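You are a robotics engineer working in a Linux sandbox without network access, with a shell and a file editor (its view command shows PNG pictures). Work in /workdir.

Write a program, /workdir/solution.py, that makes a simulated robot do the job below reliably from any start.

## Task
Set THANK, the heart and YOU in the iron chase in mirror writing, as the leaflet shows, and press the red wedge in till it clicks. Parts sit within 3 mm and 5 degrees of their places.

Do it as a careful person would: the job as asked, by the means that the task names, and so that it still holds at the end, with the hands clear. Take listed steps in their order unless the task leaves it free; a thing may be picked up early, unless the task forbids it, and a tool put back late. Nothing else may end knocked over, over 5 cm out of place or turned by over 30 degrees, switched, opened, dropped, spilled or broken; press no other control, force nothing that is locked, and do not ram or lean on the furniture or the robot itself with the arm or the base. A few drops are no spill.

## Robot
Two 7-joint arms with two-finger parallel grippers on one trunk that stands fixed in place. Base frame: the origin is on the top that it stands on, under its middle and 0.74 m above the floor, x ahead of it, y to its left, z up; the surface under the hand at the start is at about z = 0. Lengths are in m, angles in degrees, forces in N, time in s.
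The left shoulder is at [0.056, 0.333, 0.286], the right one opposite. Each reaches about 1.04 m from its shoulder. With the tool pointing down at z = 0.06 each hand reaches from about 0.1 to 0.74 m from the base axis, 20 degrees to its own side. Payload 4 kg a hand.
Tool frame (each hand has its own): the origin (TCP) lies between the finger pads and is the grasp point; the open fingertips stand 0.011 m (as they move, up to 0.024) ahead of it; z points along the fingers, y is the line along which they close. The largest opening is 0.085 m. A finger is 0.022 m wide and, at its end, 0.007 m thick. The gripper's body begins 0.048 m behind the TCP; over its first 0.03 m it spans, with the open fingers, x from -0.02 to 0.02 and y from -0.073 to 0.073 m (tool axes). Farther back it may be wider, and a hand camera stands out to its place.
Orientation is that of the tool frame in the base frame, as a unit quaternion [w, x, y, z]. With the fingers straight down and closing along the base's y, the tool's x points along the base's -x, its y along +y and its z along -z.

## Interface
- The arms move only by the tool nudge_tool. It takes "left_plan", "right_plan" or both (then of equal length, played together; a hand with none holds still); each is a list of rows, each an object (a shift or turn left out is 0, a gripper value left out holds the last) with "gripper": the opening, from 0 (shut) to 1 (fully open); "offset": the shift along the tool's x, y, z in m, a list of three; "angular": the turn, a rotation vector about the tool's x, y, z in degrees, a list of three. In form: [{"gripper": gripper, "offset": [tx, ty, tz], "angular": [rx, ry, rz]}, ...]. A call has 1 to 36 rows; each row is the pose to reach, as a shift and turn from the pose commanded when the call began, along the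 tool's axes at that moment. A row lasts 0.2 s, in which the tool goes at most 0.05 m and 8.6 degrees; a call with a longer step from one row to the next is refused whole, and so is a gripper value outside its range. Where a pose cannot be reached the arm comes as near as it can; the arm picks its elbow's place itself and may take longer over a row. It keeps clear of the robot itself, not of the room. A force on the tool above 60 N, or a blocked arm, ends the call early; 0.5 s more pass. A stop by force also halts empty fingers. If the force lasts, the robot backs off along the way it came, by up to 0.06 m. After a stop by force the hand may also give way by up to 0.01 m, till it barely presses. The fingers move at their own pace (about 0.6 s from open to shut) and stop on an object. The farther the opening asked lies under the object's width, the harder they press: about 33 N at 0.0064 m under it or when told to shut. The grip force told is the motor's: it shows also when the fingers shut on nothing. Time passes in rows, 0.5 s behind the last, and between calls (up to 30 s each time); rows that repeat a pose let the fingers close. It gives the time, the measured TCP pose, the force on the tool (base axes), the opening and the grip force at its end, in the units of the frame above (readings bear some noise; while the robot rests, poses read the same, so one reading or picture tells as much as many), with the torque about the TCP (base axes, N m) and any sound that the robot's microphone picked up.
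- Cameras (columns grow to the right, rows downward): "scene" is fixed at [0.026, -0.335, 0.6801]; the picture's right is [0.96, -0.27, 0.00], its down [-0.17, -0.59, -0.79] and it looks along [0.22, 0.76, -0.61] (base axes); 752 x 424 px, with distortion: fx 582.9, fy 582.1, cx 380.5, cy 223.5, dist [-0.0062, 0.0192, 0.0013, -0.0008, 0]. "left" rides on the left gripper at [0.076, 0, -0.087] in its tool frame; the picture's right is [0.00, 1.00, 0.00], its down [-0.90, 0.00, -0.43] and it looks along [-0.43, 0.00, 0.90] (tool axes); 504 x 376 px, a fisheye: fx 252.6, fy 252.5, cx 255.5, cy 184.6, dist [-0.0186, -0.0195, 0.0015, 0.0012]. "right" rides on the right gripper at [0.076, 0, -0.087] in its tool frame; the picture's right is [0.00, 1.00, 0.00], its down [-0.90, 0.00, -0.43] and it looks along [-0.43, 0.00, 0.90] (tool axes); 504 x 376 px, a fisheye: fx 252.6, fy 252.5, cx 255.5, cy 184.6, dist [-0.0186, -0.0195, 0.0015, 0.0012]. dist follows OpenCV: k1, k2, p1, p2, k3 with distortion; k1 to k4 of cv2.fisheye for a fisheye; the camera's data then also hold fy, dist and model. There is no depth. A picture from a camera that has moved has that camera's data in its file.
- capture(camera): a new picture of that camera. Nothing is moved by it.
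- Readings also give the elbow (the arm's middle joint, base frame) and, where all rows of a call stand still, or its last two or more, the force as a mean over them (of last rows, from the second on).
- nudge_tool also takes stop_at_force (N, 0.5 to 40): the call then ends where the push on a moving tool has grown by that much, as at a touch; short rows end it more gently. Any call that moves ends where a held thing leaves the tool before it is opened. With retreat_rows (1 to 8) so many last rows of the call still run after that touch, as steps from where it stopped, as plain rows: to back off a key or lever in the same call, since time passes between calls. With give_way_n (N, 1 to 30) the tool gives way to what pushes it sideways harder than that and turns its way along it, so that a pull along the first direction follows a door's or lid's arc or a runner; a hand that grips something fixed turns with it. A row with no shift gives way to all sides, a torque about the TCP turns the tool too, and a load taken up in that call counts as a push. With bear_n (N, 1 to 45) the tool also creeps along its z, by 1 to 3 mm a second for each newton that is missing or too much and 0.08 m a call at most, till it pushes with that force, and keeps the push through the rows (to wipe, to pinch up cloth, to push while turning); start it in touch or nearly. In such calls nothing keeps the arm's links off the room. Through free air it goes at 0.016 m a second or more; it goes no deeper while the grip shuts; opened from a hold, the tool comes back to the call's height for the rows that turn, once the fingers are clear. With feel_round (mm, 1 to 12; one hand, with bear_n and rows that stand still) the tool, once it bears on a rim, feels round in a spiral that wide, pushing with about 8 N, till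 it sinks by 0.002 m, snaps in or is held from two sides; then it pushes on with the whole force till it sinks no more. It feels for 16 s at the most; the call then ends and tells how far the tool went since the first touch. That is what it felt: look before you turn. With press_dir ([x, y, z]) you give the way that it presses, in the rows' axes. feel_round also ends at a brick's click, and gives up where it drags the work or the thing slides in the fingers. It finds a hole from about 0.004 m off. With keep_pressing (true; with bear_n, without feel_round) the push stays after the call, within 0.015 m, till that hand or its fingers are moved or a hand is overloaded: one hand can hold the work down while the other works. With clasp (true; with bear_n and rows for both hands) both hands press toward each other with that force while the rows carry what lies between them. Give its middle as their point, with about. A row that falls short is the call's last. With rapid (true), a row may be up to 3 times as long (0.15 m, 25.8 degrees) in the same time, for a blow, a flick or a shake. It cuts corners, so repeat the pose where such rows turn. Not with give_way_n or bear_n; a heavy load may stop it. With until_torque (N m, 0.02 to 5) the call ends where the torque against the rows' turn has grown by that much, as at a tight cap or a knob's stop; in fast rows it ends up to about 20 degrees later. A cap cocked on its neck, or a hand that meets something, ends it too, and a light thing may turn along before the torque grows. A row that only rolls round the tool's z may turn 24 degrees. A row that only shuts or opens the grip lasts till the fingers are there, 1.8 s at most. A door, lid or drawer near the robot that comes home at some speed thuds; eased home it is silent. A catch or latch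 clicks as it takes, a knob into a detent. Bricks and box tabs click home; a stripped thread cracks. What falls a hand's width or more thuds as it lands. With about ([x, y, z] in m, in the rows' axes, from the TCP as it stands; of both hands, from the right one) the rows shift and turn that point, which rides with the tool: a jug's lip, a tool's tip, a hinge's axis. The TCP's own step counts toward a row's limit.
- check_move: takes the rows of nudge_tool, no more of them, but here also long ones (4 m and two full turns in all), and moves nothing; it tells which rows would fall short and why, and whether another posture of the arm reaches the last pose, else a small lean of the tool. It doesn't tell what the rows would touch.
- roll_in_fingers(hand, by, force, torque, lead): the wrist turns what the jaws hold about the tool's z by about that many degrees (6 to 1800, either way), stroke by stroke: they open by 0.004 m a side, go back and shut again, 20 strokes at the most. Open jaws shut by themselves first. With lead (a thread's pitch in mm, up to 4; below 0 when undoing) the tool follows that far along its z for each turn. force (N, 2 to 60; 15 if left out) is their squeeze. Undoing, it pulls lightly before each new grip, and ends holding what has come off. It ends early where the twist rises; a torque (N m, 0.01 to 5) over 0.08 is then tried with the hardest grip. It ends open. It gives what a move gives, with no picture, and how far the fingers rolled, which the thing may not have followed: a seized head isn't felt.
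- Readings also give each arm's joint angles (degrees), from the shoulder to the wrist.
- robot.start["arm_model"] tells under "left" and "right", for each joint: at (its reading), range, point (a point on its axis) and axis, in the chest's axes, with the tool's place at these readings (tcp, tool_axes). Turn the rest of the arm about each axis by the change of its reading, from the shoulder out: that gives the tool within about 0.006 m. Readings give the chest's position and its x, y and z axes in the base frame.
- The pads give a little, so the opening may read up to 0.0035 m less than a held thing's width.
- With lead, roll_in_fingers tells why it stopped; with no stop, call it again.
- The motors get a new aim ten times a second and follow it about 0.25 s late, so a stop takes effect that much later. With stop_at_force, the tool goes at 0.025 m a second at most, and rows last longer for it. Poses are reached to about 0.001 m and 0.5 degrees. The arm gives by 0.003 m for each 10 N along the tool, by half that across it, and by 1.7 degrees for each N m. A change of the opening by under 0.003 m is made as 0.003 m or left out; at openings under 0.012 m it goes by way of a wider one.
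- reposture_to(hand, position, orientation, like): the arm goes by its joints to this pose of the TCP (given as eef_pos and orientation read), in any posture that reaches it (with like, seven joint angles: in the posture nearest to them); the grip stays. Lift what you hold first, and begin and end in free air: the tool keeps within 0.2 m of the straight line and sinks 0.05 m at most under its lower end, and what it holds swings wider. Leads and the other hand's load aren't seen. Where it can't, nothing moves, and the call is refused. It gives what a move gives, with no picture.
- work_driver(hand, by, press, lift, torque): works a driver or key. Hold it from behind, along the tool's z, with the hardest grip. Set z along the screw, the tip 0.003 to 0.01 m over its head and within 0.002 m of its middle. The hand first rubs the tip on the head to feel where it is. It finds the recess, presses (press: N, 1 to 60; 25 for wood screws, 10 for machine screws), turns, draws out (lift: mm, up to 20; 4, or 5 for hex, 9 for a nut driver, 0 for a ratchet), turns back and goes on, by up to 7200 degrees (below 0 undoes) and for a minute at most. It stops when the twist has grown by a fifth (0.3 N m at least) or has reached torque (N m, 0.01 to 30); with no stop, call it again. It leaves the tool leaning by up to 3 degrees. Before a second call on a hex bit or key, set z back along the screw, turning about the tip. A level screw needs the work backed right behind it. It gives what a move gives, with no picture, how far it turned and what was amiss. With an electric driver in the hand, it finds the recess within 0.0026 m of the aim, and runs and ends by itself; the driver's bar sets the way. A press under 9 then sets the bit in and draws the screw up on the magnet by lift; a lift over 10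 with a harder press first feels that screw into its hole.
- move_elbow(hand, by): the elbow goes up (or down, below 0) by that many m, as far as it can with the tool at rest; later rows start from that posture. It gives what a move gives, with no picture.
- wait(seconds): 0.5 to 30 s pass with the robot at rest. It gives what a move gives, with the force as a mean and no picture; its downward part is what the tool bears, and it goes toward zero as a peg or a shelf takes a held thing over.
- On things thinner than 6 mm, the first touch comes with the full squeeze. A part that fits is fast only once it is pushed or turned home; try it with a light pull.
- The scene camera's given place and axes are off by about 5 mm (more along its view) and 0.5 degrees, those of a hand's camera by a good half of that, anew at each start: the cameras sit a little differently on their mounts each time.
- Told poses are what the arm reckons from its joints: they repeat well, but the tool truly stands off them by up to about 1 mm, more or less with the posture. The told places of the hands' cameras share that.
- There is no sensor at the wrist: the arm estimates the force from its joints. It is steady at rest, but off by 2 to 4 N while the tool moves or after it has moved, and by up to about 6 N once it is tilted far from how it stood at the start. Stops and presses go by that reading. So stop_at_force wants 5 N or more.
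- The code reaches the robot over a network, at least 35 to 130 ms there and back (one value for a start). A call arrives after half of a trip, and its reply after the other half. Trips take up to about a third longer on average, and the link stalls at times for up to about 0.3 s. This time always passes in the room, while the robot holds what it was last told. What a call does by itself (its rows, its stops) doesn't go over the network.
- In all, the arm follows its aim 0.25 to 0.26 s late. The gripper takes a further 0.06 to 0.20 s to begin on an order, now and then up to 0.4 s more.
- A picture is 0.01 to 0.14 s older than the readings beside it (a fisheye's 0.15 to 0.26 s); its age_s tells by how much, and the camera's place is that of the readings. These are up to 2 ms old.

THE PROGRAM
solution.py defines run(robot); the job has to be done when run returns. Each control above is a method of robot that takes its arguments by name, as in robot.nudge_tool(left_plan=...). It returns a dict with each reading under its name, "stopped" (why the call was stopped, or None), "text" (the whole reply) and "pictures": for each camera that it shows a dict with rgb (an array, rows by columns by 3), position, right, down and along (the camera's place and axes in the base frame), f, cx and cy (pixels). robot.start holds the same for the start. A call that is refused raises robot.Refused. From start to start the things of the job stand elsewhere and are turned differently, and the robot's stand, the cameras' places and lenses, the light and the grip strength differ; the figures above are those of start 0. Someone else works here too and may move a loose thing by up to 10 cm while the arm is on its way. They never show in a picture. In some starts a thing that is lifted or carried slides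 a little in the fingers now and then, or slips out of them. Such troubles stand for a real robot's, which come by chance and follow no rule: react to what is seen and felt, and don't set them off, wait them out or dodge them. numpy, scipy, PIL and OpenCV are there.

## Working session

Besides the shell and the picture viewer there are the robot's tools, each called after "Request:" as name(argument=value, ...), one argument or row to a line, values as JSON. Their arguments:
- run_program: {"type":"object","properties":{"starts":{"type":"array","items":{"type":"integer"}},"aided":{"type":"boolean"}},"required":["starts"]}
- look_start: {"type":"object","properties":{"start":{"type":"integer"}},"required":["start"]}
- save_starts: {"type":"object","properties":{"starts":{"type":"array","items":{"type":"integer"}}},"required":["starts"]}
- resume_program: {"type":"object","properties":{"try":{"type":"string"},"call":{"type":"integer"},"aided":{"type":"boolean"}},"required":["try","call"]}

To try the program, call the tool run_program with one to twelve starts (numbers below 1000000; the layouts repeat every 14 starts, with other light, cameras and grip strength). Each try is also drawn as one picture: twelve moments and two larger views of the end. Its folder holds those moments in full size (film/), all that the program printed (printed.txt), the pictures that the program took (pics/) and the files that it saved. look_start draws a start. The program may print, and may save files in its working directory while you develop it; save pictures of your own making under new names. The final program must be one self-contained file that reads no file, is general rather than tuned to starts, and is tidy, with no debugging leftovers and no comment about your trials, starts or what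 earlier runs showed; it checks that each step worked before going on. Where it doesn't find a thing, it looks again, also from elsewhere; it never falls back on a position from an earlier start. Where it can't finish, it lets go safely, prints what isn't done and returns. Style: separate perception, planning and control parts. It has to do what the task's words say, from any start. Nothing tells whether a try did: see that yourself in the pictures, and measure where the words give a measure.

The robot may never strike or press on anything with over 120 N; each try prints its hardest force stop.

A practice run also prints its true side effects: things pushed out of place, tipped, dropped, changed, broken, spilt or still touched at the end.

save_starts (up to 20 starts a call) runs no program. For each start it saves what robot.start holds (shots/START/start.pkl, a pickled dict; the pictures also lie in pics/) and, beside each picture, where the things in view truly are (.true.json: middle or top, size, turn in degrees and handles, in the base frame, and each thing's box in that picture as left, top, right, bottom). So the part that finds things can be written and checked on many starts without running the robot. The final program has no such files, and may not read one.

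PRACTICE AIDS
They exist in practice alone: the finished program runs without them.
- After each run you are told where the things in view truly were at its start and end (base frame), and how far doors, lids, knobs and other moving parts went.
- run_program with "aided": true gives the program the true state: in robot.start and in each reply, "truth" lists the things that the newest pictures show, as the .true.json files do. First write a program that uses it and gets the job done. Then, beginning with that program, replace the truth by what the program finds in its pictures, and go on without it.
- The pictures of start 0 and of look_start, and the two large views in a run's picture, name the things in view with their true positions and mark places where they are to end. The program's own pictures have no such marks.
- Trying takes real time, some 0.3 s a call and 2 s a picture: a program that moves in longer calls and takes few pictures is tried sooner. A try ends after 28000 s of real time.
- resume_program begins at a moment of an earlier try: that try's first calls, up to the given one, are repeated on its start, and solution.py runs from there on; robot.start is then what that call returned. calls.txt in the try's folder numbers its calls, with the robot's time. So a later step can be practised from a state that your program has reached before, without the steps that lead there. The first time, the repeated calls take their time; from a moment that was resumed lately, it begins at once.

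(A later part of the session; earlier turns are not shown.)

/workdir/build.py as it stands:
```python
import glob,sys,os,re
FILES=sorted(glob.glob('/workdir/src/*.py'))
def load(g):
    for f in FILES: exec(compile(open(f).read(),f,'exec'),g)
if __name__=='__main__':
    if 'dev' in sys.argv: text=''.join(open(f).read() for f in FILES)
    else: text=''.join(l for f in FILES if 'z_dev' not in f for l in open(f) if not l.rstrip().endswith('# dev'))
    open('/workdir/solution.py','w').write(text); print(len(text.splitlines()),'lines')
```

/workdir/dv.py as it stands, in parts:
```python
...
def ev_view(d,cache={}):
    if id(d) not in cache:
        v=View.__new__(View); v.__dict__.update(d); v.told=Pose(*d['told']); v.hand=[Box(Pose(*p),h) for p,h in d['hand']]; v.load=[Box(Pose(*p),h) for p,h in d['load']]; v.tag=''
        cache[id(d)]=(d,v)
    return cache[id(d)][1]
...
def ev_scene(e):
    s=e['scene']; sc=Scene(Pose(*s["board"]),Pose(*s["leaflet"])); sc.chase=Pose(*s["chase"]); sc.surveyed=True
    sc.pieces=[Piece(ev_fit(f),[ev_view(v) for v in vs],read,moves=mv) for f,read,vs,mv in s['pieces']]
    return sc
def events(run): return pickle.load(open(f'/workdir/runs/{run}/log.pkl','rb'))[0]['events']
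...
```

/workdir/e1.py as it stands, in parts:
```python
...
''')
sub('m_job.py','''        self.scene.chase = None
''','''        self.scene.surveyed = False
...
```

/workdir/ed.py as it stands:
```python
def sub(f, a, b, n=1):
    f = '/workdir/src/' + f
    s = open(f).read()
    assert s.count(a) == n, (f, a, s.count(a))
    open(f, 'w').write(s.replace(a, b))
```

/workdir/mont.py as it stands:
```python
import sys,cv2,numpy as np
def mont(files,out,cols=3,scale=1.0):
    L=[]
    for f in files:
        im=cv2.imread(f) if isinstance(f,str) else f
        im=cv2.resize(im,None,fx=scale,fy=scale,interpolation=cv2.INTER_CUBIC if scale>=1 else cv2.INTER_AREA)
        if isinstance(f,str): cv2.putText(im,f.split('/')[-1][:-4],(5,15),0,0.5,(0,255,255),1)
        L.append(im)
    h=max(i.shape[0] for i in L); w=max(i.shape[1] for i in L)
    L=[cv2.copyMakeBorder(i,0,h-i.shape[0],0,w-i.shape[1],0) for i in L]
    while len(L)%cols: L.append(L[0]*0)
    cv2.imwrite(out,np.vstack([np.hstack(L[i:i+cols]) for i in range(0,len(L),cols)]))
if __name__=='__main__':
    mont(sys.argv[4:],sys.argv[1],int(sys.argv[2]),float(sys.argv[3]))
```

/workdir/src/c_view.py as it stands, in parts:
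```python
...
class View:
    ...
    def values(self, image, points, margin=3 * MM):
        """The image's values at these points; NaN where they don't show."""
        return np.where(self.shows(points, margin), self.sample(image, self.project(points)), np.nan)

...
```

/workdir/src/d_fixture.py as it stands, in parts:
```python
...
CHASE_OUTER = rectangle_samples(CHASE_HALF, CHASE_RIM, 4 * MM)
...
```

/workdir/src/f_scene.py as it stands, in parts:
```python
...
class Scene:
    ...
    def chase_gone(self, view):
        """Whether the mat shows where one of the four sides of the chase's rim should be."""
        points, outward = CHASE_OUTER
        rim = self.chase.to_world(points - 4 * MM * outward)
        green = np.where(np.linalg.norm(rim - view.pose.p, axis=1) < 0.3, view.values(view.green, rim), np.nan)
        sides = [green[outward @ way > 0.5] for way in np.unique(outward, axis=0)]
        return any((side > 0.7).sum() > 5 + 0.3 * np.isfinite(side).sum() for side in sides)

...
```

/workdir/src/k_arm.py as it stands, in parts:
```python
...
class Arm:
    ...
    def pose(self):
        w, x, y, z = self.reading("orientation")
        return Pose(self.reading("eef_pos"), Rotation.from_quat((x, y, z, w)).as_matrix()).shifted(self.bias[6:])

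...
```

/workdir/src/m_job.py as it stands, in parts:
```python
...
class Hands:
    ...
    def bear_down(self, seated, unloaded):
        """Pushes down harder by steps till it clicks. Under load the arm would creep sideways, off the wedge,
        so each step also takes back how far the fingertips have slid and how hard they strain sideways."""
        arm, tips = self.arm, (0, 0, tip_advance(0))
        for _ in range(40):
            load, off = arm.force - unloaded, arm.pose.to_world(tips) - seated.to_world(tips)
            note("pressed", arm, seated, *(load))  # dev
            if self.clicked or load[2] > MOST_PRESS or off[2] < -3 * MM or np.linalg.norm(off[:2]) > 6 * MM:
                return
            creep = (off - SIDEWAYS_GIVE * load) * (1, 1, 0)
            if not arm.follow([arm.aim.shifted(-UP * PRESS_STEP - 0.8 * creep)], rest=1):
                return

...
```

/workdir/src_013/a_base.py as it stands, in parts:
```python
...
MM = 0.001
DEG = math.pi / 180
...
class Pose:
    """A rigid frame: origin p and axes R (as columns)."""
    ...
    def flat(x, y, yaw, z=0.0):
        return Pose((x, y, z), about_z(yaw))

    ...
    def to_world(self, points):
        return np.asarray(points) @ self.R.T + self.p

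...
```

View /workdir/runs/018_start69/film.png

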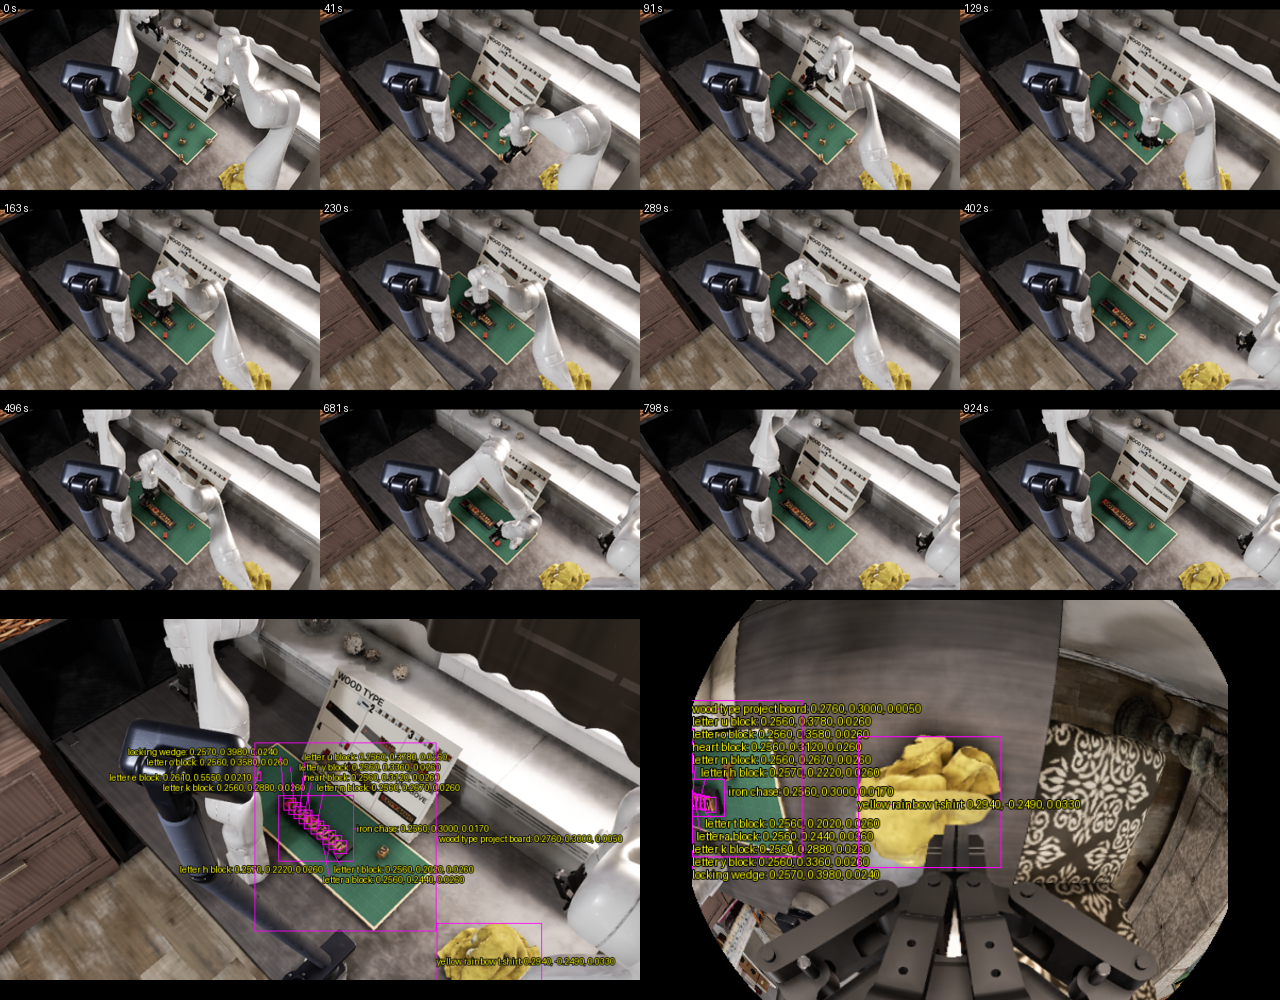

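```bash
cd /workdir && export OMP_NUM_THREADS=1 OPENBLAS_NUM_THREADS=1 && grep -n "stopped\|pressed\|on wedge" runs/017_start69/log.txt | tail -22 | cut -c1-200; python3 - <<'E'
import pickle,numpy as np
start,log=pickle.load(open('/workdir/runs/018_start69/log.pkl','rb'))
for n,k,r in log[:24]:
    if n=='nudge_tool':
        side='right' if 'right_plan' in k else 'left'
        print(round(r['clock'],1),side,len(k[side+'_plan']),np.round(np.array(k[side+'_plan'][-1]['offset'])*1e3,1),np.round(np.array(r[side+'_eef_pos'])*1e3,1),np.round(r[side+'_ft_force'],1),r['stopped'], r['text'][:0])
print(log[10][2]['text'])
E
```

```text
208:562 pressed: err[1.6, 4.3, 1.3] a1.0 F[-0.8, -5.0, 20.7] [20.0] 
209:564 pressed: err[1.8, 6.7, 0.9] a1.6 F[-1.6, -4.8, 29.9] [30.0] 
210:566 stopped: right [0.7, 2.9, -9.6] F[-0.8, 1.8, 2.7] stopped in row 8 (right hand): the force on the tool passed its limit at 60 N (the readings are from after the
211:566 pressed: err[2.5, 9.6, -8.7] a1.6 F[-0.8, 1.8, 2.7] [38.0] 
223:585 stopped: right [0.3, 0.6, 10.2] F[-1.3, 0.3, 2.2] stopped in row 5 (right hand): the force on the tool changed by as much as was asked; the commanded pose now l
224:586 stopped: right [0.4, 0.8, 10.2] F[-0.1, -1.2, 1.6] stopped in row 3 (right hand): the force on the tool changed by as much as was asked; the commanded pose now l
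225:586 on wedge: err[0.4, 0.8, 10.2] a0.1 F[-0.1, -1.2, 1.6] [] 
241:629 stopped: left [-0.1, -0.3, 1.7] F[-0.8, -1.7, -0.4] stopped in row 10 (left hand): the force on the tool changed by as much as was asked; the commanded pose now l
277:708 stopped: right [0.2, -0.2, 1.9] F[1.6, -0.4, 0.6] stopped in row 10 (right hand): the force on the tool changed by as much as was asked; the commanded pose now 
328:836 stopped: right [0.1, -0.2, 4.2] F[0.8, -1.4, 1.2] stopped in row 10 (right hand): the force on the tool changed by as much as was asked; the commanded pose now 
347:876 stopped: right [0.2, 0.1, 9.0] F[0.4, 1.6, 0.1] stopped in row 3 (right hand): the force on the tool changed by as much as was asked; the commanded pose now l
353:890 on wedge: err[0.3, 0.9, 2.0] a0.3 F[1.7, -1.1, 2.3] [] 
354:893 pressed: err[1.1, 4.7, 1.1] a0.9 F[-0.4, -3.6, 19.6] [20.0] 
355:895 pressed: err[1.5, 7.9, 0.3] a1.8 F[-0.6, -4.3, 29.6] [30.0] 
356:896 stopped: right [-0.6, 1.9, -9.1] F[-0.7, 1.5, 2.1] stopped in row 3 (right hand): the force on the tool passed its limit at 60 N (the readings are from after the
357:896 pressed: err[0.9, 9.8, -8.8] a1.8 F[-0.7, 1.5, 2.1] [38.0] 
369:916 stopped: right [0.4, 0.2, 2.2] F[-0.3, -1.2, 2.1] stopped in row 5 (right hand): the force on the tool changed by as much as was asked; the commanded pose now l
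370:916 on wedge: err[0.4, 0.2, 2.2] a0.4 F[-0.3, -1.2, 2.1] [] 
371:918 pressed: err[0.9, 3.3, 1.4] a0.7 F[0.3, -4.9, 19.6] [20.0] 
372:920 pressed: err[1.3, 5.6, 1.0] a1.3 F[-0.5, -6.0, 29.9] [30.0] 
373:922 stopped: right [-1.1, 4.5, -9.7] F[0.0, 2.3, 1.9] stopped in row 7 (right hand): the force on the tool passed its limit at 60 N (the readings are from after the
374:922 pressed: err[0.2, 10.1, -8.7] a1.4 F[0.0, 2.3, 1.9] [38.0] 
885.7 right 1 [0. 0. 0.] [257.9 395.4  95.8] [ 0.  -1.   1.5] None 
887.3 right 4 [ 3.9 -0.7 12. ] [257.4 401.6  85.3] [ 0.6 -0.7 -0.4] None 
888.6 right 2 [ 0.  -0.2  0.9] [257.3 402.   84.1] [ 0.1 -0.4  0.8] None 
890.2 right 5 [-6.5 -0.  24.1] [257.1 402.6  61.7] [ 1.5 -1.8  4.2] None 
891.2 right 2 [-1.1  0.1  1. ] [257.3 402.4  61.7] [ 1.3 -1.3  5.3] None 
892.2 right 2 [-0.9 -0.1  1.1] [257.5 402.5  61.6] [ 1.2 -1.6  6.3] None 
893.2 right 2 [-1.1 -0.3  1.1] [257.4 402.3  61.6] [ 1.4 -1.   7. ] None 
894.3 right 2 [-0.9 -0.2  1.1] [257.2 401.9  61.6] [0.9 0.4 8.3] None 
895.5 right 2 [-0.5 -0.1  1.2] [257.2 402.3  61.6] [ 0.6 -1.   9.5] None 
896.5 right 2 [-0.9 -0.1  1.1] [257.2 402.   61.5] [ 0.1 -1.  10.1] None 
897.5 right 2 [-0.7 -0.2  1.2] [257.3 402.1  61.5] [ 0.1 -1.2 11. ] None 
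898.5 right 2 [-0.8 -0.3  1.1] [257.1 401.9  61.5] [ 0.5 -0.6 12.4] None 
899.6 right 2 [-0.7 -0.1  1.2] [257.1 402.   61.5] [ 0.4 -1.  13.6] None 
900.6 right 2 [-0.8 -0.1  1.1] [257.  401.8  61.4] [ 0.6 -0.7 14.2] None 
901.6 right 2 [-0.6 -0.   1.2] [257.1 401.7  61.4] [ 0.3 -0.5 16.3] None 
902.6 right 2 [-0.6 -0.2  1.2] [257.1 401.8  61.4] [ 0.2 -0.7 17.4] None 
903.7 right 2 [-0.7 -0.2  1.2] [257.2 402.   61.3] [ 0.1 -1.1 18.4] None 
904.7 right 2 [-0.9 -0.3  1.1] [257.1 401.9  61.3] [ 0.6 -1.1 19.3] None 
905.7 right 2 [-0.8 -0.2  1.1] [257.1 402.   60.4] [ 1.1  0.  20.8] None 
908.3 right 10 [ 30.2   2.3 -84.6] [257.  401.9 129.2] [ 0.6 -0.4  0.6] None 
910.7 right 8 [-200.1  -16.   -30.3] [240.4 201.  105.7] [ 2.4 -1.6  1. ] None 
clock: 895.5
left_eef_pos: [0.2111, 0.6568, 0.2692]
left_orientation: [0.001, 0.843, 0.538, 0.001]
left_ft_force: [-0.8, 0.3, -1.2]
left_ft_torque: [-0.16, -0.19, -0.16]
left_gripper_width: 0.0325
left_grasp_force: 0.0
left_joint angles: [-22.8, 12.2, 52.1, 104.5, -10.6, 68.3, 13.1]
left_elbow: [0.143, 0.373, 0.6959]
right_eef_pos: [0.2572, 0.4023, 0.0616]
right_orientation: [-0.093, 0.702, 0.699, 0.099]
right_ft_force: [0.6, -1.0, 9.5]
right_ft_torque: [-0.02, 0.15, 0.1]
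right_gripper_width: 0.0
right_grasp_force: 32.1
right_joint angles: [67.6, 66.2, -17.7, 44.0, 14.7, 56.1, 10.2]
right_elbow: [0.212, 0.023, 0.4571]
right joints allow a turn about the tool's z of: [210.0, -180.0]
chest position: [-0.0001, 0.0001, 0.2858]
chest axes: [[1.0, 0.0, 0.0001], [0.0, 1.0, 0.0001], [-0.0001, -0.0001, 1.0]]
stops so far: 1, the hardest at 60 N
```

```bash
cd /workdir && cat src/a_base.py src/b_a_model.py src/c_view.py
```

```text
"""Sets THANK, the heart and YOU in the iron chase in mirror writing and locks the line with the wedge.

Lengths are in metres, angles in radians unless a name says degrees, poses are in the robot's base frame.
A piece's own frame has x along the line of type, y towards the head of its letter and z out of its face.
"""
import copy
import itertools
import math
from dataclasses import dataclass, field, replace
from functools import cached_property, lru_cache

import cv2
import numpy as np
from scipy.ndimage import maximum_filter
from scipy.spatial.transform import Rotation

MM = 0.001
DEG = math.pi / 180
UP = np.array([0.0, 0.0, 1.0])

# ======================================================================================================
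# Geometry
# ======================================================================================================


def turn(vector):
    """Rotation matrix of a rotation vector."""
    return cv2.Rodrigues(np.asarray(vector, float))[0]


def turn_vector(matrix):
    return Rotation.from_matrix(matrix).as_rotvec()


def about_z(angle):
    return turn(UP * angle)


def unit(vector):
    return vector / (np.linalg.norm(vector, axis=-1, keepdims=True) + 1e-12)


def wrap(angle):
    return (angle + math.pi) % (2 * math.pi) - math.pi


def direction_of(bearing, slope):
    """The unit vector that is tipped off the vertical by slope, towards that bearing."""
    return about_z(bearing) @ (math.sin(slope), 0, math.cos(slope))


def angle_between(a, b):
    return math.acos(np.clip(unit(a) @ unit(b), -1, 1))


class Pose:
    """A rigid frame: origin p and axes R (as columns)."""

    def __init__(self, p=(0, 0, 0), R=np.eye(3)):
        self.p, self.R = np.array(p, float), np.array(R, float)

    @staticmethod
    def flat(x, y, yaw, z=0.0):
        return Pose((x, y, z), about_z(yaw))

    def __mul__(self, other):
        return Pose(self.p + self.R @ other.p, self.R @ other.R)

    def inverse(self):
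        return Pose(-self.R.T @ self.p, self.R.T)

    def to_world(self, points):
        return np.asarray(points) @ self.R.T + self.p

    def to_local(self, points):
        return (np.asarray(points) - self.p) @ self.R

    def shifted(self, shift):
        return Pose(self.p + shift, self.R)

    def stepped(self, step):
        """Shifted by step[:3] and turned by step[3:], both along its own axes."""
        return self * Pose(step[:3], turn(step[3:]))

    @property
    def yaw(self):
        return math.atan2(self.R[1, 0], self.R[0, 0])

    def angle_to(self, other):
        return math.acos(np.clip((np.trace(self.R.T @ other.R) - 1) / 2, -1, 1))


def near(a, b, distance, angle):
    return np.linalg.norm(a.p - b.p) < distance and a.angle_to(b) < angle


CORNERS = np.array(list(itertools.product((-1.0, 1.0), repeat=3)))


class Box:
    def __init__(self, pose, half):
        self.pose, self.half = pose, np.array(half, float)

    def moved(self, frame):
        return Box(frame * self.pose, self.half)

    def grown(self, margin):
        return Box(self.pose, self.half + margin)

    def corners(self):
        return self.pose.to_world(CORNERS * self.half)

    def distance(self, points):
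        """Signed distance of points from the surface, below 0 inside."""
        q = np.abs(self.pose.to_local(points)) - self.half
        return np.linalg.norm(np.maximum(q, 0), axis=-1) + np.minimum(q.max(axis=-1), 0)

    def hit(self, origin, rays):
        """How far along each ray the box is met; infinite for a miss."""
        o, d = self.pose.to_local(origin), rays @ self.pose.R + 1e-12
        a, b = (-self.half - o) / d, (self.half - o) / d
        near, far = np.minimum(a, b).max(axis=-1), np.maximum(a, b).min(axis=-1)
        return np.where((near < far) & (near > 0), near, np.inf)


def hidden(eye, points, boxes):
    """Whether any of the boxes stands between the eye and each point."""
    rays = points - eye
    return np.any([box.hit(eye, rays) < 1 for box in boxes] + [np.zeros(points.shape[:-1], bool)], axis=0)


# ======================================================================================================
# The shapes of the things and of the hand
# ======================================================================================================

BOARD_HALF = np.array([310, 120]) * MM
MAT_HALF = np.array([304, 114]) * MM
MAT_GRID = 25.4 * MM
BOARD_TOP = 9 * MM

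CHASE_HALF = np.array([119.5, 26.5]) * MM  # the chase's x runs from the wedge's end to the start of the line
CHANNEL_HALF = np.array([107.5, 14.5]) * MM
CHASE_FLOOR = BOARD_TOP + 5 * MM
CHASE_RIM = BOARD_TOP + 16 * MM

PAGE_WIDTH, PAGE_LENGTH, PAGE_LEAN = 420 * MM, 315 * MM, 33 * DEG

CAMERA_ON_TOOL = np.array([76, 0, -87]) * MM
FULL_OPENING = 85 * MM
PAD_HALF_WIDTH = 11 * MM


def span(x, y, z):
    """The box between these limits, given in millimetres."""
    low, high = np.sort([x, y, z], axis=1).T * MM
    return Box(Pose((low + high) / 2), (high - low) / 2)


def tip_advance(opening):
    """How far the fingertips stand ahead of the TCP."""
    return np.interp(opening / MM, (0, 28, 42, 64.5, 85), (23.7, 23.3, 22.0, 17.6, 10.6)) * MM


def gripper_boxes(opening):
    """Pads, their backs, the links and the palm, in the tool frame."""
    gap, tip = opening / 2 / MM, tip_advance(opening) / MM
    parts = ((11, gap, gap + 7, tip - 38, tip), (11, gap + 7, gap + 13, tip - 45, tip - 6),
             (19, gap - 3, min(gap + 32, 76), -50, tip - 41))
    return [span((-x, x), (s * inner, s * outer), z) for x, inner, outer, *z in parts for s in (-1, 1)] + [
        span((-20, 20), (-74, 74), (-100, -46))]


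def hand_boxes(opening):
    """The gripper with the wrist, the connector, the camera and its housing."""
    return gripper_boxes(opening) + [
        span((-40, 40), (-40, 40), (-350, -95)), span((-56, -20), (-30, 30), (-125, -83)),
        span((20, 100), (-17, 17), (-117, -83)), span((30, 77), (-46, 46), (-175, -145))]


TABLE = span((-1000, 1000), (-1000, 1000), (-100, 0))
ROBOT_BOXES = [span((-120, 75), (-50, 50), (0, 90)), span((-20, 20), (-20, 20), (0, 900))] + [
    span((20, 100), (y - 40, y + 40), (0, 340)) for y in (-330, 330)]


def chase_boxes(chase):
    (x, y), (inner_x, inner_y) = CHASE_HALF / MM, CHANNEL_HALF / MM
    z = (BOARD_TOP / MM, CHASE_RIM / MM)
    walls = [span((-x, x), (s * inner_y, s * y), z) for s in (-1, 1)]
    ends = [span((s * inner_x, s * x), (-y, y), z) for s in (-1, 1)]
    return [box.moved(chase) for box in walls + ends + [span((-x, x), (-y, y), (z[0], CHASE_FLOOR / MM))]]


def board_box(board):
    return Box(board.shifted(UP * BOARD_TOP / 2), (*BOARD_HALF, BOARD_TOP / 2))


def page_frame(leaflet):
    """The leaflet's page: z runs up it from the middle of its foot, x into it."""
    return leaflet * Pose(R=turn((0, PAGE_LEAN, 0)))


def leaflet_box(leaflet):
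    side = PAGE_WIDTH / 2 / MM + 3
    return span((-3, 20), (-side, side), (0, PAGE_LENGTH / MM)).moved(page_frame(leaflet))


# ======================================================================================================
# Perception: pictures
# ======================================================================================================

MAT_RATIOS = np.array([-0.55, 0.18])  # log(red / green) and log(green / blue) of the mat in white light
WOOD_WARMTH = ((0, 12, 40, 80, 130, 180, 215, 255), (6, 11, 30, 48, 66, 54, 38, 24))  # View.warm of wood by brightness


def ramp(x, low, high):
    return np.clip((x - low) / (high - low), 0, 1)


class View:
    """One picture. bias tells how its camera stands off the told place and is shared by all views of that camera:
    a shift and a turn on the mount, and a shift of the whole hand."""

    def __init__(self, picture, bias=np.zeros(9), hand=(), load=()):
        self.rgb, self.bias, self.hand, self.load = picture["rgb"], bias, list(hand), list(load)
        u, _, vt = np.linalg.svd(np.stack([picture[k] for k in ("right", "down", "along")], axis=1))
        self.told = Pose(picture["position"], u @ vt)
        self.focal = np.array([picture["f"], picture.get("fy", picture["f"])])
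        self.centre = np.array([picture["cx"], picture["cy"]])
        self.dist = np.r_[picture.get("dist", []), np.zeros(5)]
        self.fisheye = picture.get("model") == "fisheye"

    @property
    def pose(self):
        return self.told.stepped(self.bias[:6]).shifted(self.bias[6:])

    def project(self, points, pose=None):
        q, k = (pose or self.pose).to_local(points), self.dist
        if self.fisheye:
            r = np.hypot(q[..., 0], q[..., 1]) + 1e-12
            a = np.minimum(np.arctan2(r, q[..., 2]), 1.5)
            s = a * a
            xy = q[..., :2] * (a * (1 + s * (k[0] + s * (k[1] + s * (k[2] + s * k[3])))) / r)[..., None]
        else:
            xy = np.clip(q[..., :2] / np.maximum(q[..., 2:], 1e-3), -1.2, 1.2)
            x, y = xy[..., 0], xy[..., 1]
            s = x * x + y * y
            skew = np.stack([2 * k[2] * x * y + k[3] * (s + 2 * x * x), 2 * k[3] * x * y + k[2] * (s + 2 * y * y)], -1)
            xy = xy * (1 + s * (k[0] + s * (k[1] + s * k[4])))[..., None] + skew
        return xy * self.focal + self.centre

    @staticmethod
    def sample(image, pixels, outside=0):
        pixels = pixels.astype(np.float32)
        if pixels.ndim == 2:
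            return View.sample(image, pixels[None], outside)[0]
        return cv2.remap(image, pixels, None, cv2.INTER_LINEAR, borderValue=outside)

    def shows(self, points, margin=3 * MM):
        """Whether these points lie in the picture and aren't hidden by the camera's hand or what that holds."""
        pose, pixels = self.pose, self.project(points)
        inside = ((pixels > 3) & (pixels < np.array(self.rgb.shape[1::-1]) - 4)).all(axis=-1)
        inside &= unit(points - pose.p) @ pose.R[:, 2] > 0.57
        return inside & ~hidden(pose.p, points, [box.grown(margin) for box in self.hand + self.load])

    def values(self, image, points, margin=3 * MM):
        """The image's values at these points; NaN where they don't show."""
        return np.where(self.shows(points, margin), self.sample(image, self.project(points)), np.nan)

    @cached_property
    def brightness(self):
        return cv2.cvtColor(self.rgb.astype(np.float32), cv2.COLOR_RGB2GRAY)

    @cached_property
    def tints(self):
        """Red minus green and green minus blue, with the camera's colour cast taken out."""
        rgb = cv2.GaussianBlur(self.rgb.astype(np.float32), (0, 0), 0.6)
        ratios, lit = -np.diff(np.log(rgb + 4), axis=-1), (self.brightness > 55) & (self.brightness < 190)
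        cast, mat = np.zeros(2), lit & (ratios[..., 0] < -0.33) & (ratios[..., 1] > 0)
        if mat.sum() > 500:
            cast = np.clip(np.median(ratios[mat], axis=0) - MAT_RATIOS, -0.15, 0.15)
        grey = lit & (np.abs(ratios - cast) < 0.09).all(axis=-1)
        if grey.sum() > 8000:
            cast = np.median(ratios[grey], axis=0)
        return -np.diff(rgb * np.exp([-cast[0], 0, cast[1]]).astype(np.float32), axis=-1)

    @cached_property
    def warm(self):
        """A mix of the tints that is 0 on all greys and on the mat, and grows with the light on wood and on red."""
        return np.maximum(self.tints @ np.float32([0.39, 1]), 0) * (1 - self.burnt)

    @cached_property
    def burnt(self):
        """Where glare or over-exposure has left no colour."""
        return ramp(cv2.GaussianBlur(self.rgb.min(axis=-1).astype(np.float32), (0, 0), 1), 185, 215)

    @cached_property
    def full_warmth(self):
        """How warm wood would be at each pixel's brightness."""
        return np.interp(cv2.GaussianBlur(self.brightness, (0, 0), 1.3), *WOOD_WARMTH).astype(np.float32)

    @cached_property
    def green(self):
        return ramp(-self.tints[..., 0] / (self.brightness + 6), 0.14, 0.28)

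    @cached_property
    def red(self):
        return ramp(self.tints @ np.float32([1, -1.4]) / (self.full_warmth + 3), 0.3, 0.9) * (1 - self.burnt)

    @cached_property
    def wood(self):
        return ramp(self.warm / self.full_warmth, 0.22, 0.72) * (1 - self.red)


def ground_grid(frame, half, step):
    """Points on the frame's plane, as an image whose columns run along its x."""
    x, y = (np.arange(-round(h / step), round(h / step) + 1) * step for h in half)
    return frame.to_world(np.stack(np.broadcast_arrays(x[None], y[:, None], 0.0), axis=-1))


def best_of(views, image_name, points):
    """The highest value that any view has at each point; NaN where none shows it."""
    return np.fmax.reduce([view.values(getattr(view, image_name), points) for view in views])
```

```bash
cd /workdir && export OMP_NUM_THREADS=1 OPENBLAS_NUM_THREADS=1 && cat dv.py ed.py && cat src/d_fixture.py
```

```text
import sys,pickle,glob,json,time; sys.path.insert(0,'/workdir')
import build; build.load(globals())
from mont import mont
LOG[0]='/dev/stdout'
np.set_printoptions(suppress=True,precision=2,linewidth=200)
def rpose(r,side):
    w,x,y,z=r[side+'_orientation']; return Pose(r[side+'_eef_pos'],Rotation.from_quat((x,y,z,w)).as_matrix())
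def mkview(p,cam,read,mounts):
    if cam=='scene': v=View(p)
    else:
        t=rpose(read,cam); w=read[cam+'_gripper_width']
        v=View(p,mounts[cam],[b.moved(t) for b in gripper_boxes(w)]); v.tool=t; v.width=w
    v.cam=cam; v.tag=p.get('tag',''); return v
def newmounts(): return {'left':np.zeros(9),'right':np.zeros(9)}
def startviews(s,mounts):
    S=pickle.load(open(f'/workdir/shots/{s}/start.pkl','rb'))
    return [mkview(p,c,S,mounts) for c,p in S['pictures'].items()]
def runviews(d,mounts):
    return [mkview(p,p['cam'],p['read'],mounts) for p in pickle.load(open(f'/workdir/runs/{d}/shots.pkl','rb'))]
def truth(s):
    T={}
    for f in glob.glob(f'/workdir/shots/{s%14}/pics/*.true.json'):
        for t in json.load(open(f))['things']:
            n=t['name']; k=n.split()[1].upper() if 'letter' in n else 'heart' if 'heart' in n else n.split()[-1]
            T[k]=t
    return T
EDG=[(i,j) for i in range(8) for j in range(i) if np.abs(CORNERS[i]-CORNERS[j]).sum()==2]
def bgr(v,k=1): return cv2.resize(v.rgb[:,:,::-1],None,fx=k,fy=k,interpolation=cv2.INTER_CUBIC)
def drawbox(im,v,b,col=(0,255,255),k=1):
    c=b.corners()
    for i,j in EDG:
        P=np.linspace(c[i],c[j],12); ok=unit(P-v.pose.p)@v.pose.R[:,2]>0.2
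        if ok.sum()>1: cv2.polylines(im,[np.int32(((v.project(P[ok])+0.5)*k-0.5)*8)],False,col,1,cv2.LINE_AA,3)
RUNS={int(d.split('start')[-1]):d.split('/')[-1] for d in sorted(glob.glob('/workdir/runs/009_*')+glob.glob('/workdir/runs/011_*'))}
def dataset(s):
    import os
    m=newmounts(); V=runviews(RUNS[s],m); f=f'/workdir/v/cal{s}.pkl'
    if not os.path.exists(f):
        S=V[:3]; b=find_board(S); SV=[v for v in V[3:] if v.tag[0]=='S']
        b=calibrate(SV,b,list(m.values())); c0=find_chase(SV,b); c,ok=fit_chase(SV,c0,[],(5,4,3,2),5*MM); ok=(round(ok,2),c0.p[:2]*1e3)
        l=find_leaflet(V,b)
        pickle.dump((b.p,b.R,c.p,c.R,l.p,l.R,m),open(f,'wb')); print(s,ok,b.p[:2]*1e3,c.p[:2]*1e3,round(c.yaw/DEG,2),l.p[:2]*1e3,round(l.yaw/DEG,1),[np.r_[x[:3]*1e3,x[3:]/DEG] for x in m.values()])
    a=pickle.load(open(f,'rb'))
    for k in m: m[k][:len(a[6][k])]=a[6][k]
    return V,Pose(a[0],a[1]),Pose(a[2],a[3]),Pose(a[4],a[5])
def ev_view(d,cache={}):
    if id(d) not in cache:
        v=View.__new__(View); v.__dict__.update(d); v.told=Pose(*d['told']); v.hand=[Box(Pose(*p),h) for p,h in d['hand']]; v.load=[Box(Pose(*p),h) for p,h in d['load']]; v.tag=''
        cache[id(d)]=(d,v)
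    return cache[id(d)][1]
def ev_fit(f): return Fit(SHAPES.get(f[0],PLAIN_BLOCK),Pose(*f[1]),level=f[2])
def ev_scene(e):
    s=e['scene']; sc=Scene(Pose(*s["board"]),Pose(*s["leaflet"])); sc.chase=Pose(*s["chase"]); sc.surveyed=True
    sc.pieces=[Piece(ev_fit(f),[ev_view(v) for v in vs],read,moves=mv) for f,read,vs,mv in s['pieces']]
    return sc
def events(run): return pickle.load(open(f'/workdir/runs/{run}/log.pkl','rb'))[0]['events']
def showfit(p,fit,label=''):
    P=ground_grid(Pose(p.frame.p+p.frame.R[:,2]*p.distance,p.frame.R),(PATCH_REACH,)*2,PATCH_STEP/2)
    im=p.view.sample(p.view.rgb,p.view.project(P))[:,:,::-1].copy(); im=np.uint8(255*(im/255.)**0.55); raw=im.copy()
    o=lambda x:np.int32(((p.outline(x)/16+0.5)/OVERSAMPLING-0.5)*2*8)
    cv2.polylines(im,[cv2.convexHull(o(fit.pose.to_world(fit.shape.body)))],True,(255,255,0),1,cv2.LINE_AA,3)
    if fit.shape.face.size and fit.pose.to_local(p.frame.p)[2]>0: cv2.polylines(im,[o(fit.pose.to_world(fit.shape.face[2]))],True,(255,0,255),1,cv2.LINE_AA,3)
    e=p.errors(fit.shape,fit.pose).reshape(PATCH_SIZE,PATCH_SIZE,-1)[:,:,:3]; s=cv2.resize(np.uint8(np.clip(128+e[:,:,::-1]*200,0,255)),im.shape[:2])
    w=cv2.resize(np.uint8(np.clip(np.dstack([1-p.weight[:,0].reshape(PATCH_SIZE,-1)/p.worth,p.seen[:,0].reshape(PATCH_SIZE,-1)*0.8,p.seen[:,0].reshape(PATCH_SIZE,-1)*0.8]),0,1)*255),im.shape[:2])
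    im=np.vstack([np.hstack([raw,im]),np.hstack([w,s])]); cv2.putText(im,label,(2,12),0,0.42,(0,255,255),1); return im
def sub(f, a, b, n=1):
    f = '/workdir/src/' + f
    s = open(f).read()
    assert s.count(a) == n, (f, a, s.count(a))
    open(f, 'w').write(s.replace(a, b))


# ======================================================================================================
# Perception: board, chase and the cameras' true places
# ======================================================================================================

BIAS_SPREAD = np.r_[np.array([1, 1, 2]) * MM, np.full(3, 0.12 * DEG), np.full(3, 0.25 * MM)]


def find_board(views):
    """The board as the large green rectangle on the table, with its y away from the robot; None if not all seen."""
    step = 4 * MM
    points = ground_grid(Pose((0.35, 0, BOARD_TOP)), (0.45, 0.9), step)
    green = cv2.morphologyEx(np.uint8(best_of(views, "green", points) > 0.5), cv2.MORPH_OPEN, np.ones((3, 3)))
    count, labels, stats, _ = cv2.connectedComponentsWithStats(green)
    if count < 2:
        return None
    mat = points[labels == 1 + stats[1:, cv2.CC_STAT_AREA].argmax()]
    centre, size, degrees = cv2.minAreaRect(np.float32(mat[:, :2]))
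    if np.abs(np.sort(size)[::-1] - 2 * MAT_HALF).max() > 35 * MM:
        return None
    yaw = (degrees + 90 * (size[1] > size[0])) * DEG
    return Pose.flat(*centre, yaw if math.sin(yaw) < 0 else yaw + math.pi)


def find_chase(views, board):
    """The chase as the bar that hides the mat, turned by its red marks; None if there is no such bar."""
    step = 3 * MM
    points = ground_grid(board.shifted(UP * (CHASE_RIM + BOARD_TOP) / 2), MAT_HALF, step)
    covered = np.float32(np.nan_to_num(1 - 2 * best_of(views, "green", points)))
    best = (0.55, None)
    for yaw in np.arange(0, 180, 2) * DEG:
        gap = Box(Pose.flat(0, 0, yaw), (*CHASE_HALF, 1)).distance(ground_grid(Pose(), (0.135, 0.135), step))
        bar, ring = gap < 0, (gap > 0) & (gap < 12 * MM)
        score = cv2.filter2D(covered, -1, np.float32(bar / bar.sum() - ring / ring.sum()) / 2,
                             borderType=cv2.BORDER_CONSTANT)
        if score.max() > best[0]:
            best = (score.max(), Pose.flat(*points.reshape(-1, 3)[score.argmax()][:2], board.yaw + yaw))
    if best[1] is None:
        return None
    ways = [best[1], best[1] * Pose.flat(0, 0, math.pi)]
    marks = [np.nansum(best_of(views, "red", ground_grid(way * Pose((-0.098, 0, 0.02)), (0.012, 0.024), step)))
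             for way in ways]
    return ways[np.argmax(marks)] if max(marks) > 2 * min(marks) + 3 else None


def find_leaflet(views, board):
    """The middle of the foot of the pale page that leans back behind the board, with x the way it leans."""
    up, across = np.linspace(0.01, 0.2, 20), np.linspace(-1, 1, 21) * (PAGE_WIDTH / 2 - 5 * MM)
    rim = np.array([(0, s * PAGE_WIDTH / 2, z) for s in (-1, 1) for z in up] + [(0, y, 3 * MM) for y in across])
    outward = np.array([(0, s, 0) for s in (-1, 1) for _ in up] + [(0, 0, -1)] * len(across))

    def contrast(foot, band):
        page = page_frame(foot)
        inner, outer = (page.to_world(rim + k * band * outward) for k in (-1, 1))
        steps = np.concatenate([np.log((view.values(view.brightness, inner) + 10)
                                       / (view.values(view.brightness, outer) + 10)) for view in views])
        return np.nansum(np.clip(steps, -0.5, 0.5))

    behind = board * Pose.flat(0, BOARD_HALF[1], math.pi / 2)
    foot = max((behind * Pose.flat(x, y, 0) for x in np.arange(0, 0.1, 0.015) for y in np.arange(-0.24, 0.25, 0.02)),
               key=lambda foot: contrast(foot, 15 * MM))
    for band in (12 * MM, 8 * MM, 5 * MM, 3 * MM, 3 * MM):
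        foot = max((foot * Pose.flat(*np.multiply(move, band * np.array([0.6, 0.6, 3])))
                    for move in itertools.product((0, -1, 1), repeat=3)), key=lambda foot: contrast(foot, band))
    return foot


def line_samples(across_x, across_y, half, z, step):
    """Points with in-plane normals on lines of constant x and of constant y that span +-half."""
    points, normals = [], []
    for axis, places in enumerate((across_x, across_y)):
        reach = half[1 - axis] - 3 * MM
        for place in places:
            for t in np.linspace(-reach, reach, max(4, int(2 * reach / step))):
                points.append((place, t, z) if axis == 0 else (t, place, z))
                normals.append(np.eye(3)[axis] * (-1 if place < 0 else 1))
    return np.array(points), np.array(normals)


def rectangle_samples(half, z, step):
    return line_samples((-half[0], half[0]), (-half[1], half[1]), half, z, step)


MAT_EDGE = rectangle_samples(MAT_HALF, BOARD_TOP, 8 * MM)
MAT_LINES = line_samples(np.arange(-11, 12) * MAT_GRID, np.arange(-4, 5) * MAT_GRID, MAT_HALF, BOARD_TOP, 11 * MM)
CHASE_OUTER = rectangle_samples(CHASE_HALF, CHASE_RIM, 4 * MM)
CHASE_INNER = rectangle_samples(CHANNEL_HALF, CHASE_RIM, 4 * MM)


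@dataclass
class Edges:
    """Model points of the board or the chase, and where in a view their edges were found."""
    view: View
    points: np.ndarray
    pixels: np.ndarray
    normals: np.ndarray
    sought: int

    def errors(self, body_pose):
        return ((self.view.project(body_pose.to_world(self.points)) - self.pixels) * self.normals).sum(axis=1)


def find_edges(view, pose, samples, kind, reach, wanted):
    """Searches across each sample for a bright line ("ridge"), a step up along its normal ("rise") or any "step"."""
    points, normals = samples
    world, outward = pose.to_world(points), normals @ pose.R.T
    pixels = view.project(world)
    keep = view.shows(world) & (np.linalg.norm(world - view.pose.p, axis=1) < 0.42)
    keep &= wanted(world, outward)
    if not keep.any():
        return Edges(view, points[keep], pixels[keep], pixels[keep], 0)
    points, world, outward, pixels = points[keep], world[keep], outward[keep], pixels[keep]
    along = unit(view.project(world + MM * np.cross(UP, outward)) - pixels)
    across = along[:, ::-1] * (-1, 1)
    across *= np.sign(((view.project(world + MM * outward) - pixels) * across).sum(axis=1))[:, None]
    offsets = np.arange(-reach - 2, reach + 2.1, 0.5)
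    line = pixels[:, None] + offsets[:, None] * across[:, None]
    profile = sum(view.sample(view.brightness, line + k * along[:, None]) for k in range(-3, 4)) / 7
    if kind == "ridge":
        sides = np.stack([profile[:, :-8], profile[:, 8:]])
        response, least = profile[:, 4:-4] - sides.mean(axis=0), 1.5 + 0.6 * np.ptp(sides, axis=0)
    else:
        response = profile[:, 6:-2] - profile[:, 2:-6]
        response, least = np.abs(response) if kind == "step" else response, np.full(response.shape, 7)
    rows, best = np.arange(len(points)), response.argmax(axis=1)
    peak = np.clip(best, 1, response.shape[1] - 2)
    before, top, after = (response[rows, peak + k] for k in (-1, 0, 1))
    good = (peak == best) & (top > least[rows, peak])
    shift = offsets[4:-4][peak] + 0.25 * (before - after) / (before - 2 * top + after - 1e-6)
    return Edges(view, points[good], (pixels + shift[:, None] * across)[good], across[good], len(good))


def board_edges(view, board, reach):
    def on_mat(world, outward, offsets):
        return np.all([view.sample(view.green, view.project(world + k * MM * outward)) > 0.6 for k in offsets], axis=0)

    found = [find_edges(view, board, MAT_EDGE, "rise", reach,
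                        lambda world, outward: on_mat(world, outward, (-4 - reach,)))]
    if reach < 6:
        found.append(find_edges(view, board, MAT_LINES, "ridge", reach,
                                lambda world, outward: on_mat(world, outward, (-3, 3))))
    return found


def chase_edges(view, chase, reach, in_front=()):
    eye = view.pose.p

    def in_sight(world, outward):
        return ~hidden(eye, world, [box.grown(2.5 * MM) for box in in_front])

    def clear_of_foot(world, outward):
        """An outer edge is left out where the foot of its wall shows right beside it."""
        gap = np.linalg.norm(view.project(world - UP * (CHASE_RIM - BOARD_TOP)) - view.project(world), axis=1)
        facing = ((eye - world) * outward).sum(axis=1)
        wide = gap * facing / np.linalg.norm((eye - world)[:, :2], axis=1) > 2 * reach
        return in_sight(world, outward) & ((facing < 0) | wide)

    return [find_edges(view, chase, CHASE_OUTER, "step", reach, clear_of_foot),
            find_edges(view, chase, CHASE_INNER, "rise", reach, in_sight)]


def solve(errors, x, start, spread, scale):
    """Least squares that shrugs off errors well beyond scale and is drawn towards start by 1 per spread."""
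    for _ in range(4):
        now = errors(x)
        slope = np.stack([(errors(x + 1e-3 * step) - now) * 1e3 for step in np.diag(spread)], axis=1)
        weighted = slope.T / (1 + (now / scale) ** 2)
        x = x - spread * np.linalg.solve(weighted @ slope + np.eye(len(x)), weighted @ now + (x - start) / spread)
    return x


def calibrate(views, board, biases):
    """The board, fitted together with the biases of the cameras that took the views; these are set in place."""
    start = np.r_[board.p[:2], board.yaw, np.zeros(np.size(biases))]
    spread = np.r_[0.02, 0.02, 0.1, np.tile(BIAS_SPREAD, len(biases))]
    x = np.r_[start[:3], np.ravel(biases)]

    def errors(x):
        for bias, value in zip(biases, np.split(x[3:], len(biases))):
            bias[:] = value
        return np.concatenate([e.errors(Pose.flat(*x[:3])) for e in edges])

    for reach in (14, 10, 7, 4, 2.5, 2):
        edges = [e for view in views for e in board_edges(view, Pose.flat(*x[:3]), reach)]
        x = solve(errors, x, start, spread, reach / 5)
        misses = np.abs(errors(x))
    return Pose.flat(*x[:3]) if len(misses) > 400 and np.median(misses) < 0.6 else None


def fit_chase(views, chase, in_front, reaches, spread):
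    """The chase fitted to the edges of its rim, and the share of the visible rim that was found there."""
    start = x = np.r_[chase.p[:2], chase.yaw]

    def errors(x):
        return np.concatenate([e.errors(Pose.flat(*x)) for e in edges])

    for reach in reaches:
        edges = [e for view in views for e in chase_edges(view, Pose.flat(*x), reach, in_front)]
        x = solve(errors, x, start, np.array([spread, spread, 10 * spread]), reach / 5)
    return Pose.flat(*x), (np.abs(errors(x)) < 1.7).sum() / max(20, sum(e.sought for e in edges))
```

```bash
cd /workdir && export OMP_NUM_THREADS=1 OPENBLAS_NUM_THREADS=1 && python3 - <<'E'
from ed import sub
sub('m_job.py','for _ in range(40):','for _ in range(60):')
E
cat > cg.py <<'E'
# false alarms of chase_gone over logged views, and hits when the chase is displaced
from dv import *
import dv
for run in sys.argv[1:]:
    seen=set(); n=0; bad=[]; worst=0; hits={}
    for e in events(run):
        sc=ev_scene(e)
        for d in e['views']:
            key=d['rgb'].tobytes()[200000:200064]
            if key in seen: continue
            seen.add(key); v=ev_view(d); n+=1
            points, outward = CHASE_OUTER
            rim = sc.chase.to_world(points - 4 * MM * outward)
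            green = np.where(np.linalg.norm(rim - v.pose.p, axis=1) < 0.3, v.values(v.green, rim), np.nan)
            sides = [green[outward @ way > 0.5] for way in np.unique(outward, axis=0)]
            m=max((s>0.7).sum()/(5+0.3*np.isfinite(s).sum()) for s in sides)
            worst=max(worst,m)
            if m>0.5: bad.append((round(e['t']),round(m,2)))
            if e['kind']=='hold':
                c=sc.chase
                for nm,sh in (('y6',Pose.flat(0,6e-3,0)),('y-10',Pose.flat(0,-1e-2,0)),('x10',Pose.flat(1e-2,0,0)),('r5',Pose.flat(0,0,5*DEG))):
                    sc.chase=c*sh; hits.setdefault(nm,[]).append(sc.chase_gone(v))
                sc.chase=c
        ev_view.__defaults__[0].clear()
    print(run,n,'worst',round(worst,2),bad,{k:f'{sum(h)}/{len(h)}' for k,h in hits.items()},flush=True)
E
python3 cg.py $(ls runs | grep -E '^01[57]_' | head -8) > /tmp/a.txt 2>&1 & python3 cg.py $(ls runs | grep -E '^01[57]_' | tail -8) > /tmp/b.txt 2>&1; wait; cat /tmp/a.txt /tmp/b.txt
```

```text
015_start43 90 worst 0 [] {'y6': '10/18', 'y-10': '13/18', 'x10': '3/18', 'r5': '6/18'}
015_start44 68 worst 0 [] {'y6': '10/14', 'y-10': '11/14', 'x10': '1/14', 'r5': '7/14'}
015_start46 106 worst 0.12 [] {'y6': '11/17', 'y-10': '11/17', 'x10': '1/17', 'r5': '7/17'}
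015_start47 90 worst 0.12 [] {'y6': '11/15', 'y-10': '13/15', 'x10': '4/15', 'r5': '7/15'}
015_start48 59 worst 0.6 [(521, np.float64(0.6))] {'y6': '4/6', 'y-10': '5/6', 'x10': '2/6', 'r5': '1/6'}
015_start50 76 worst 0 [] {'y6': '5/18', 'y-10': '14/18', 'x10': '3/18', 'r5': '7/18'}
015_start52 50 worst 0 [] {'y6': '7/9', 'y-10': '9/9', 'x10': '4/9', 'r5': '3/9'}
015_start53 67 worst 0 [] {'y6': '11/14', 'y-10': '13/14', 'x10': '2/14', 'r5': '4/14'}
017_start48 77 worst 0.12 [] {'y6': '10/18', 'y-10': '13/18', 'x10': '2/18', 'r5': '6/18'}
017_start52 158 worst 1.33 [(621, np.float64(0.88)), (621, np.float64(1.33)), (637, np.float64(1.33)), (649, np.float64(1.33)), (666, np.float64(1.33)), (681, np.float64(1.33)), (729, np.float64(1.33)), (732, np.float64(1.33)), (743, np.float64(1.33)), (806, np.float64(0.6)), (809, np.float64(0.6)), (831, np.float64(0.72)), (840, np.float64(0.6)), (1055, np.float64(1.33)), (1097, np.float64(0.84)), (1106, np.float64(1.33)), (1111, np.float64(1.33)), (1125, np.float64(1.08)), (1135, np.float64(1.33)), (1148, np.float64(0.72)), (1152, np.float64(1.33)), (1163, np.float64(1.33)), (1224, np.float64(1.08)), (1234, np.float64(1.33)), (1242, np.float64(1.33)), (1260, np.float64(0.6)), (1398, np.float64(1.21)), (1407, np.float64(1.21))] {'y6': '11/18', 'y-10': '13/18', 'x10': '3/18', 'r5': '7/18'}
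017_start55 50 worst 0 [] {'y6': '9/13', 'y-10': '11/13', 'x10': '3/13', 'r5': '5/13'}
017_start56 75 worst 0 [] {'y6': '12/18', 'y-10': '12/18', 'x10': '1/18', 'r5': '6/18'}
017_start57 76 worst 0 [] {'y6': '10/17', 'y-10': '11/17', 'x10': '2/17', 'r5': '6/17'}
017_start62 72 worst 0 [] {'y6': '10/17', 'y-10': '11/17', 'x10': '3/17', 'r5': '4/17'}
017_start63 93 worst 0 [] {'y6': '10/19', 'y-10': '12/19', 'x10': '3/19', 'r5': '10/19'}
017_start69 102 worst 0.12 [] {'y6': '8/21', 'y-10': '14/21', 'x10': '3/21', 'r5': '4/21'}
```

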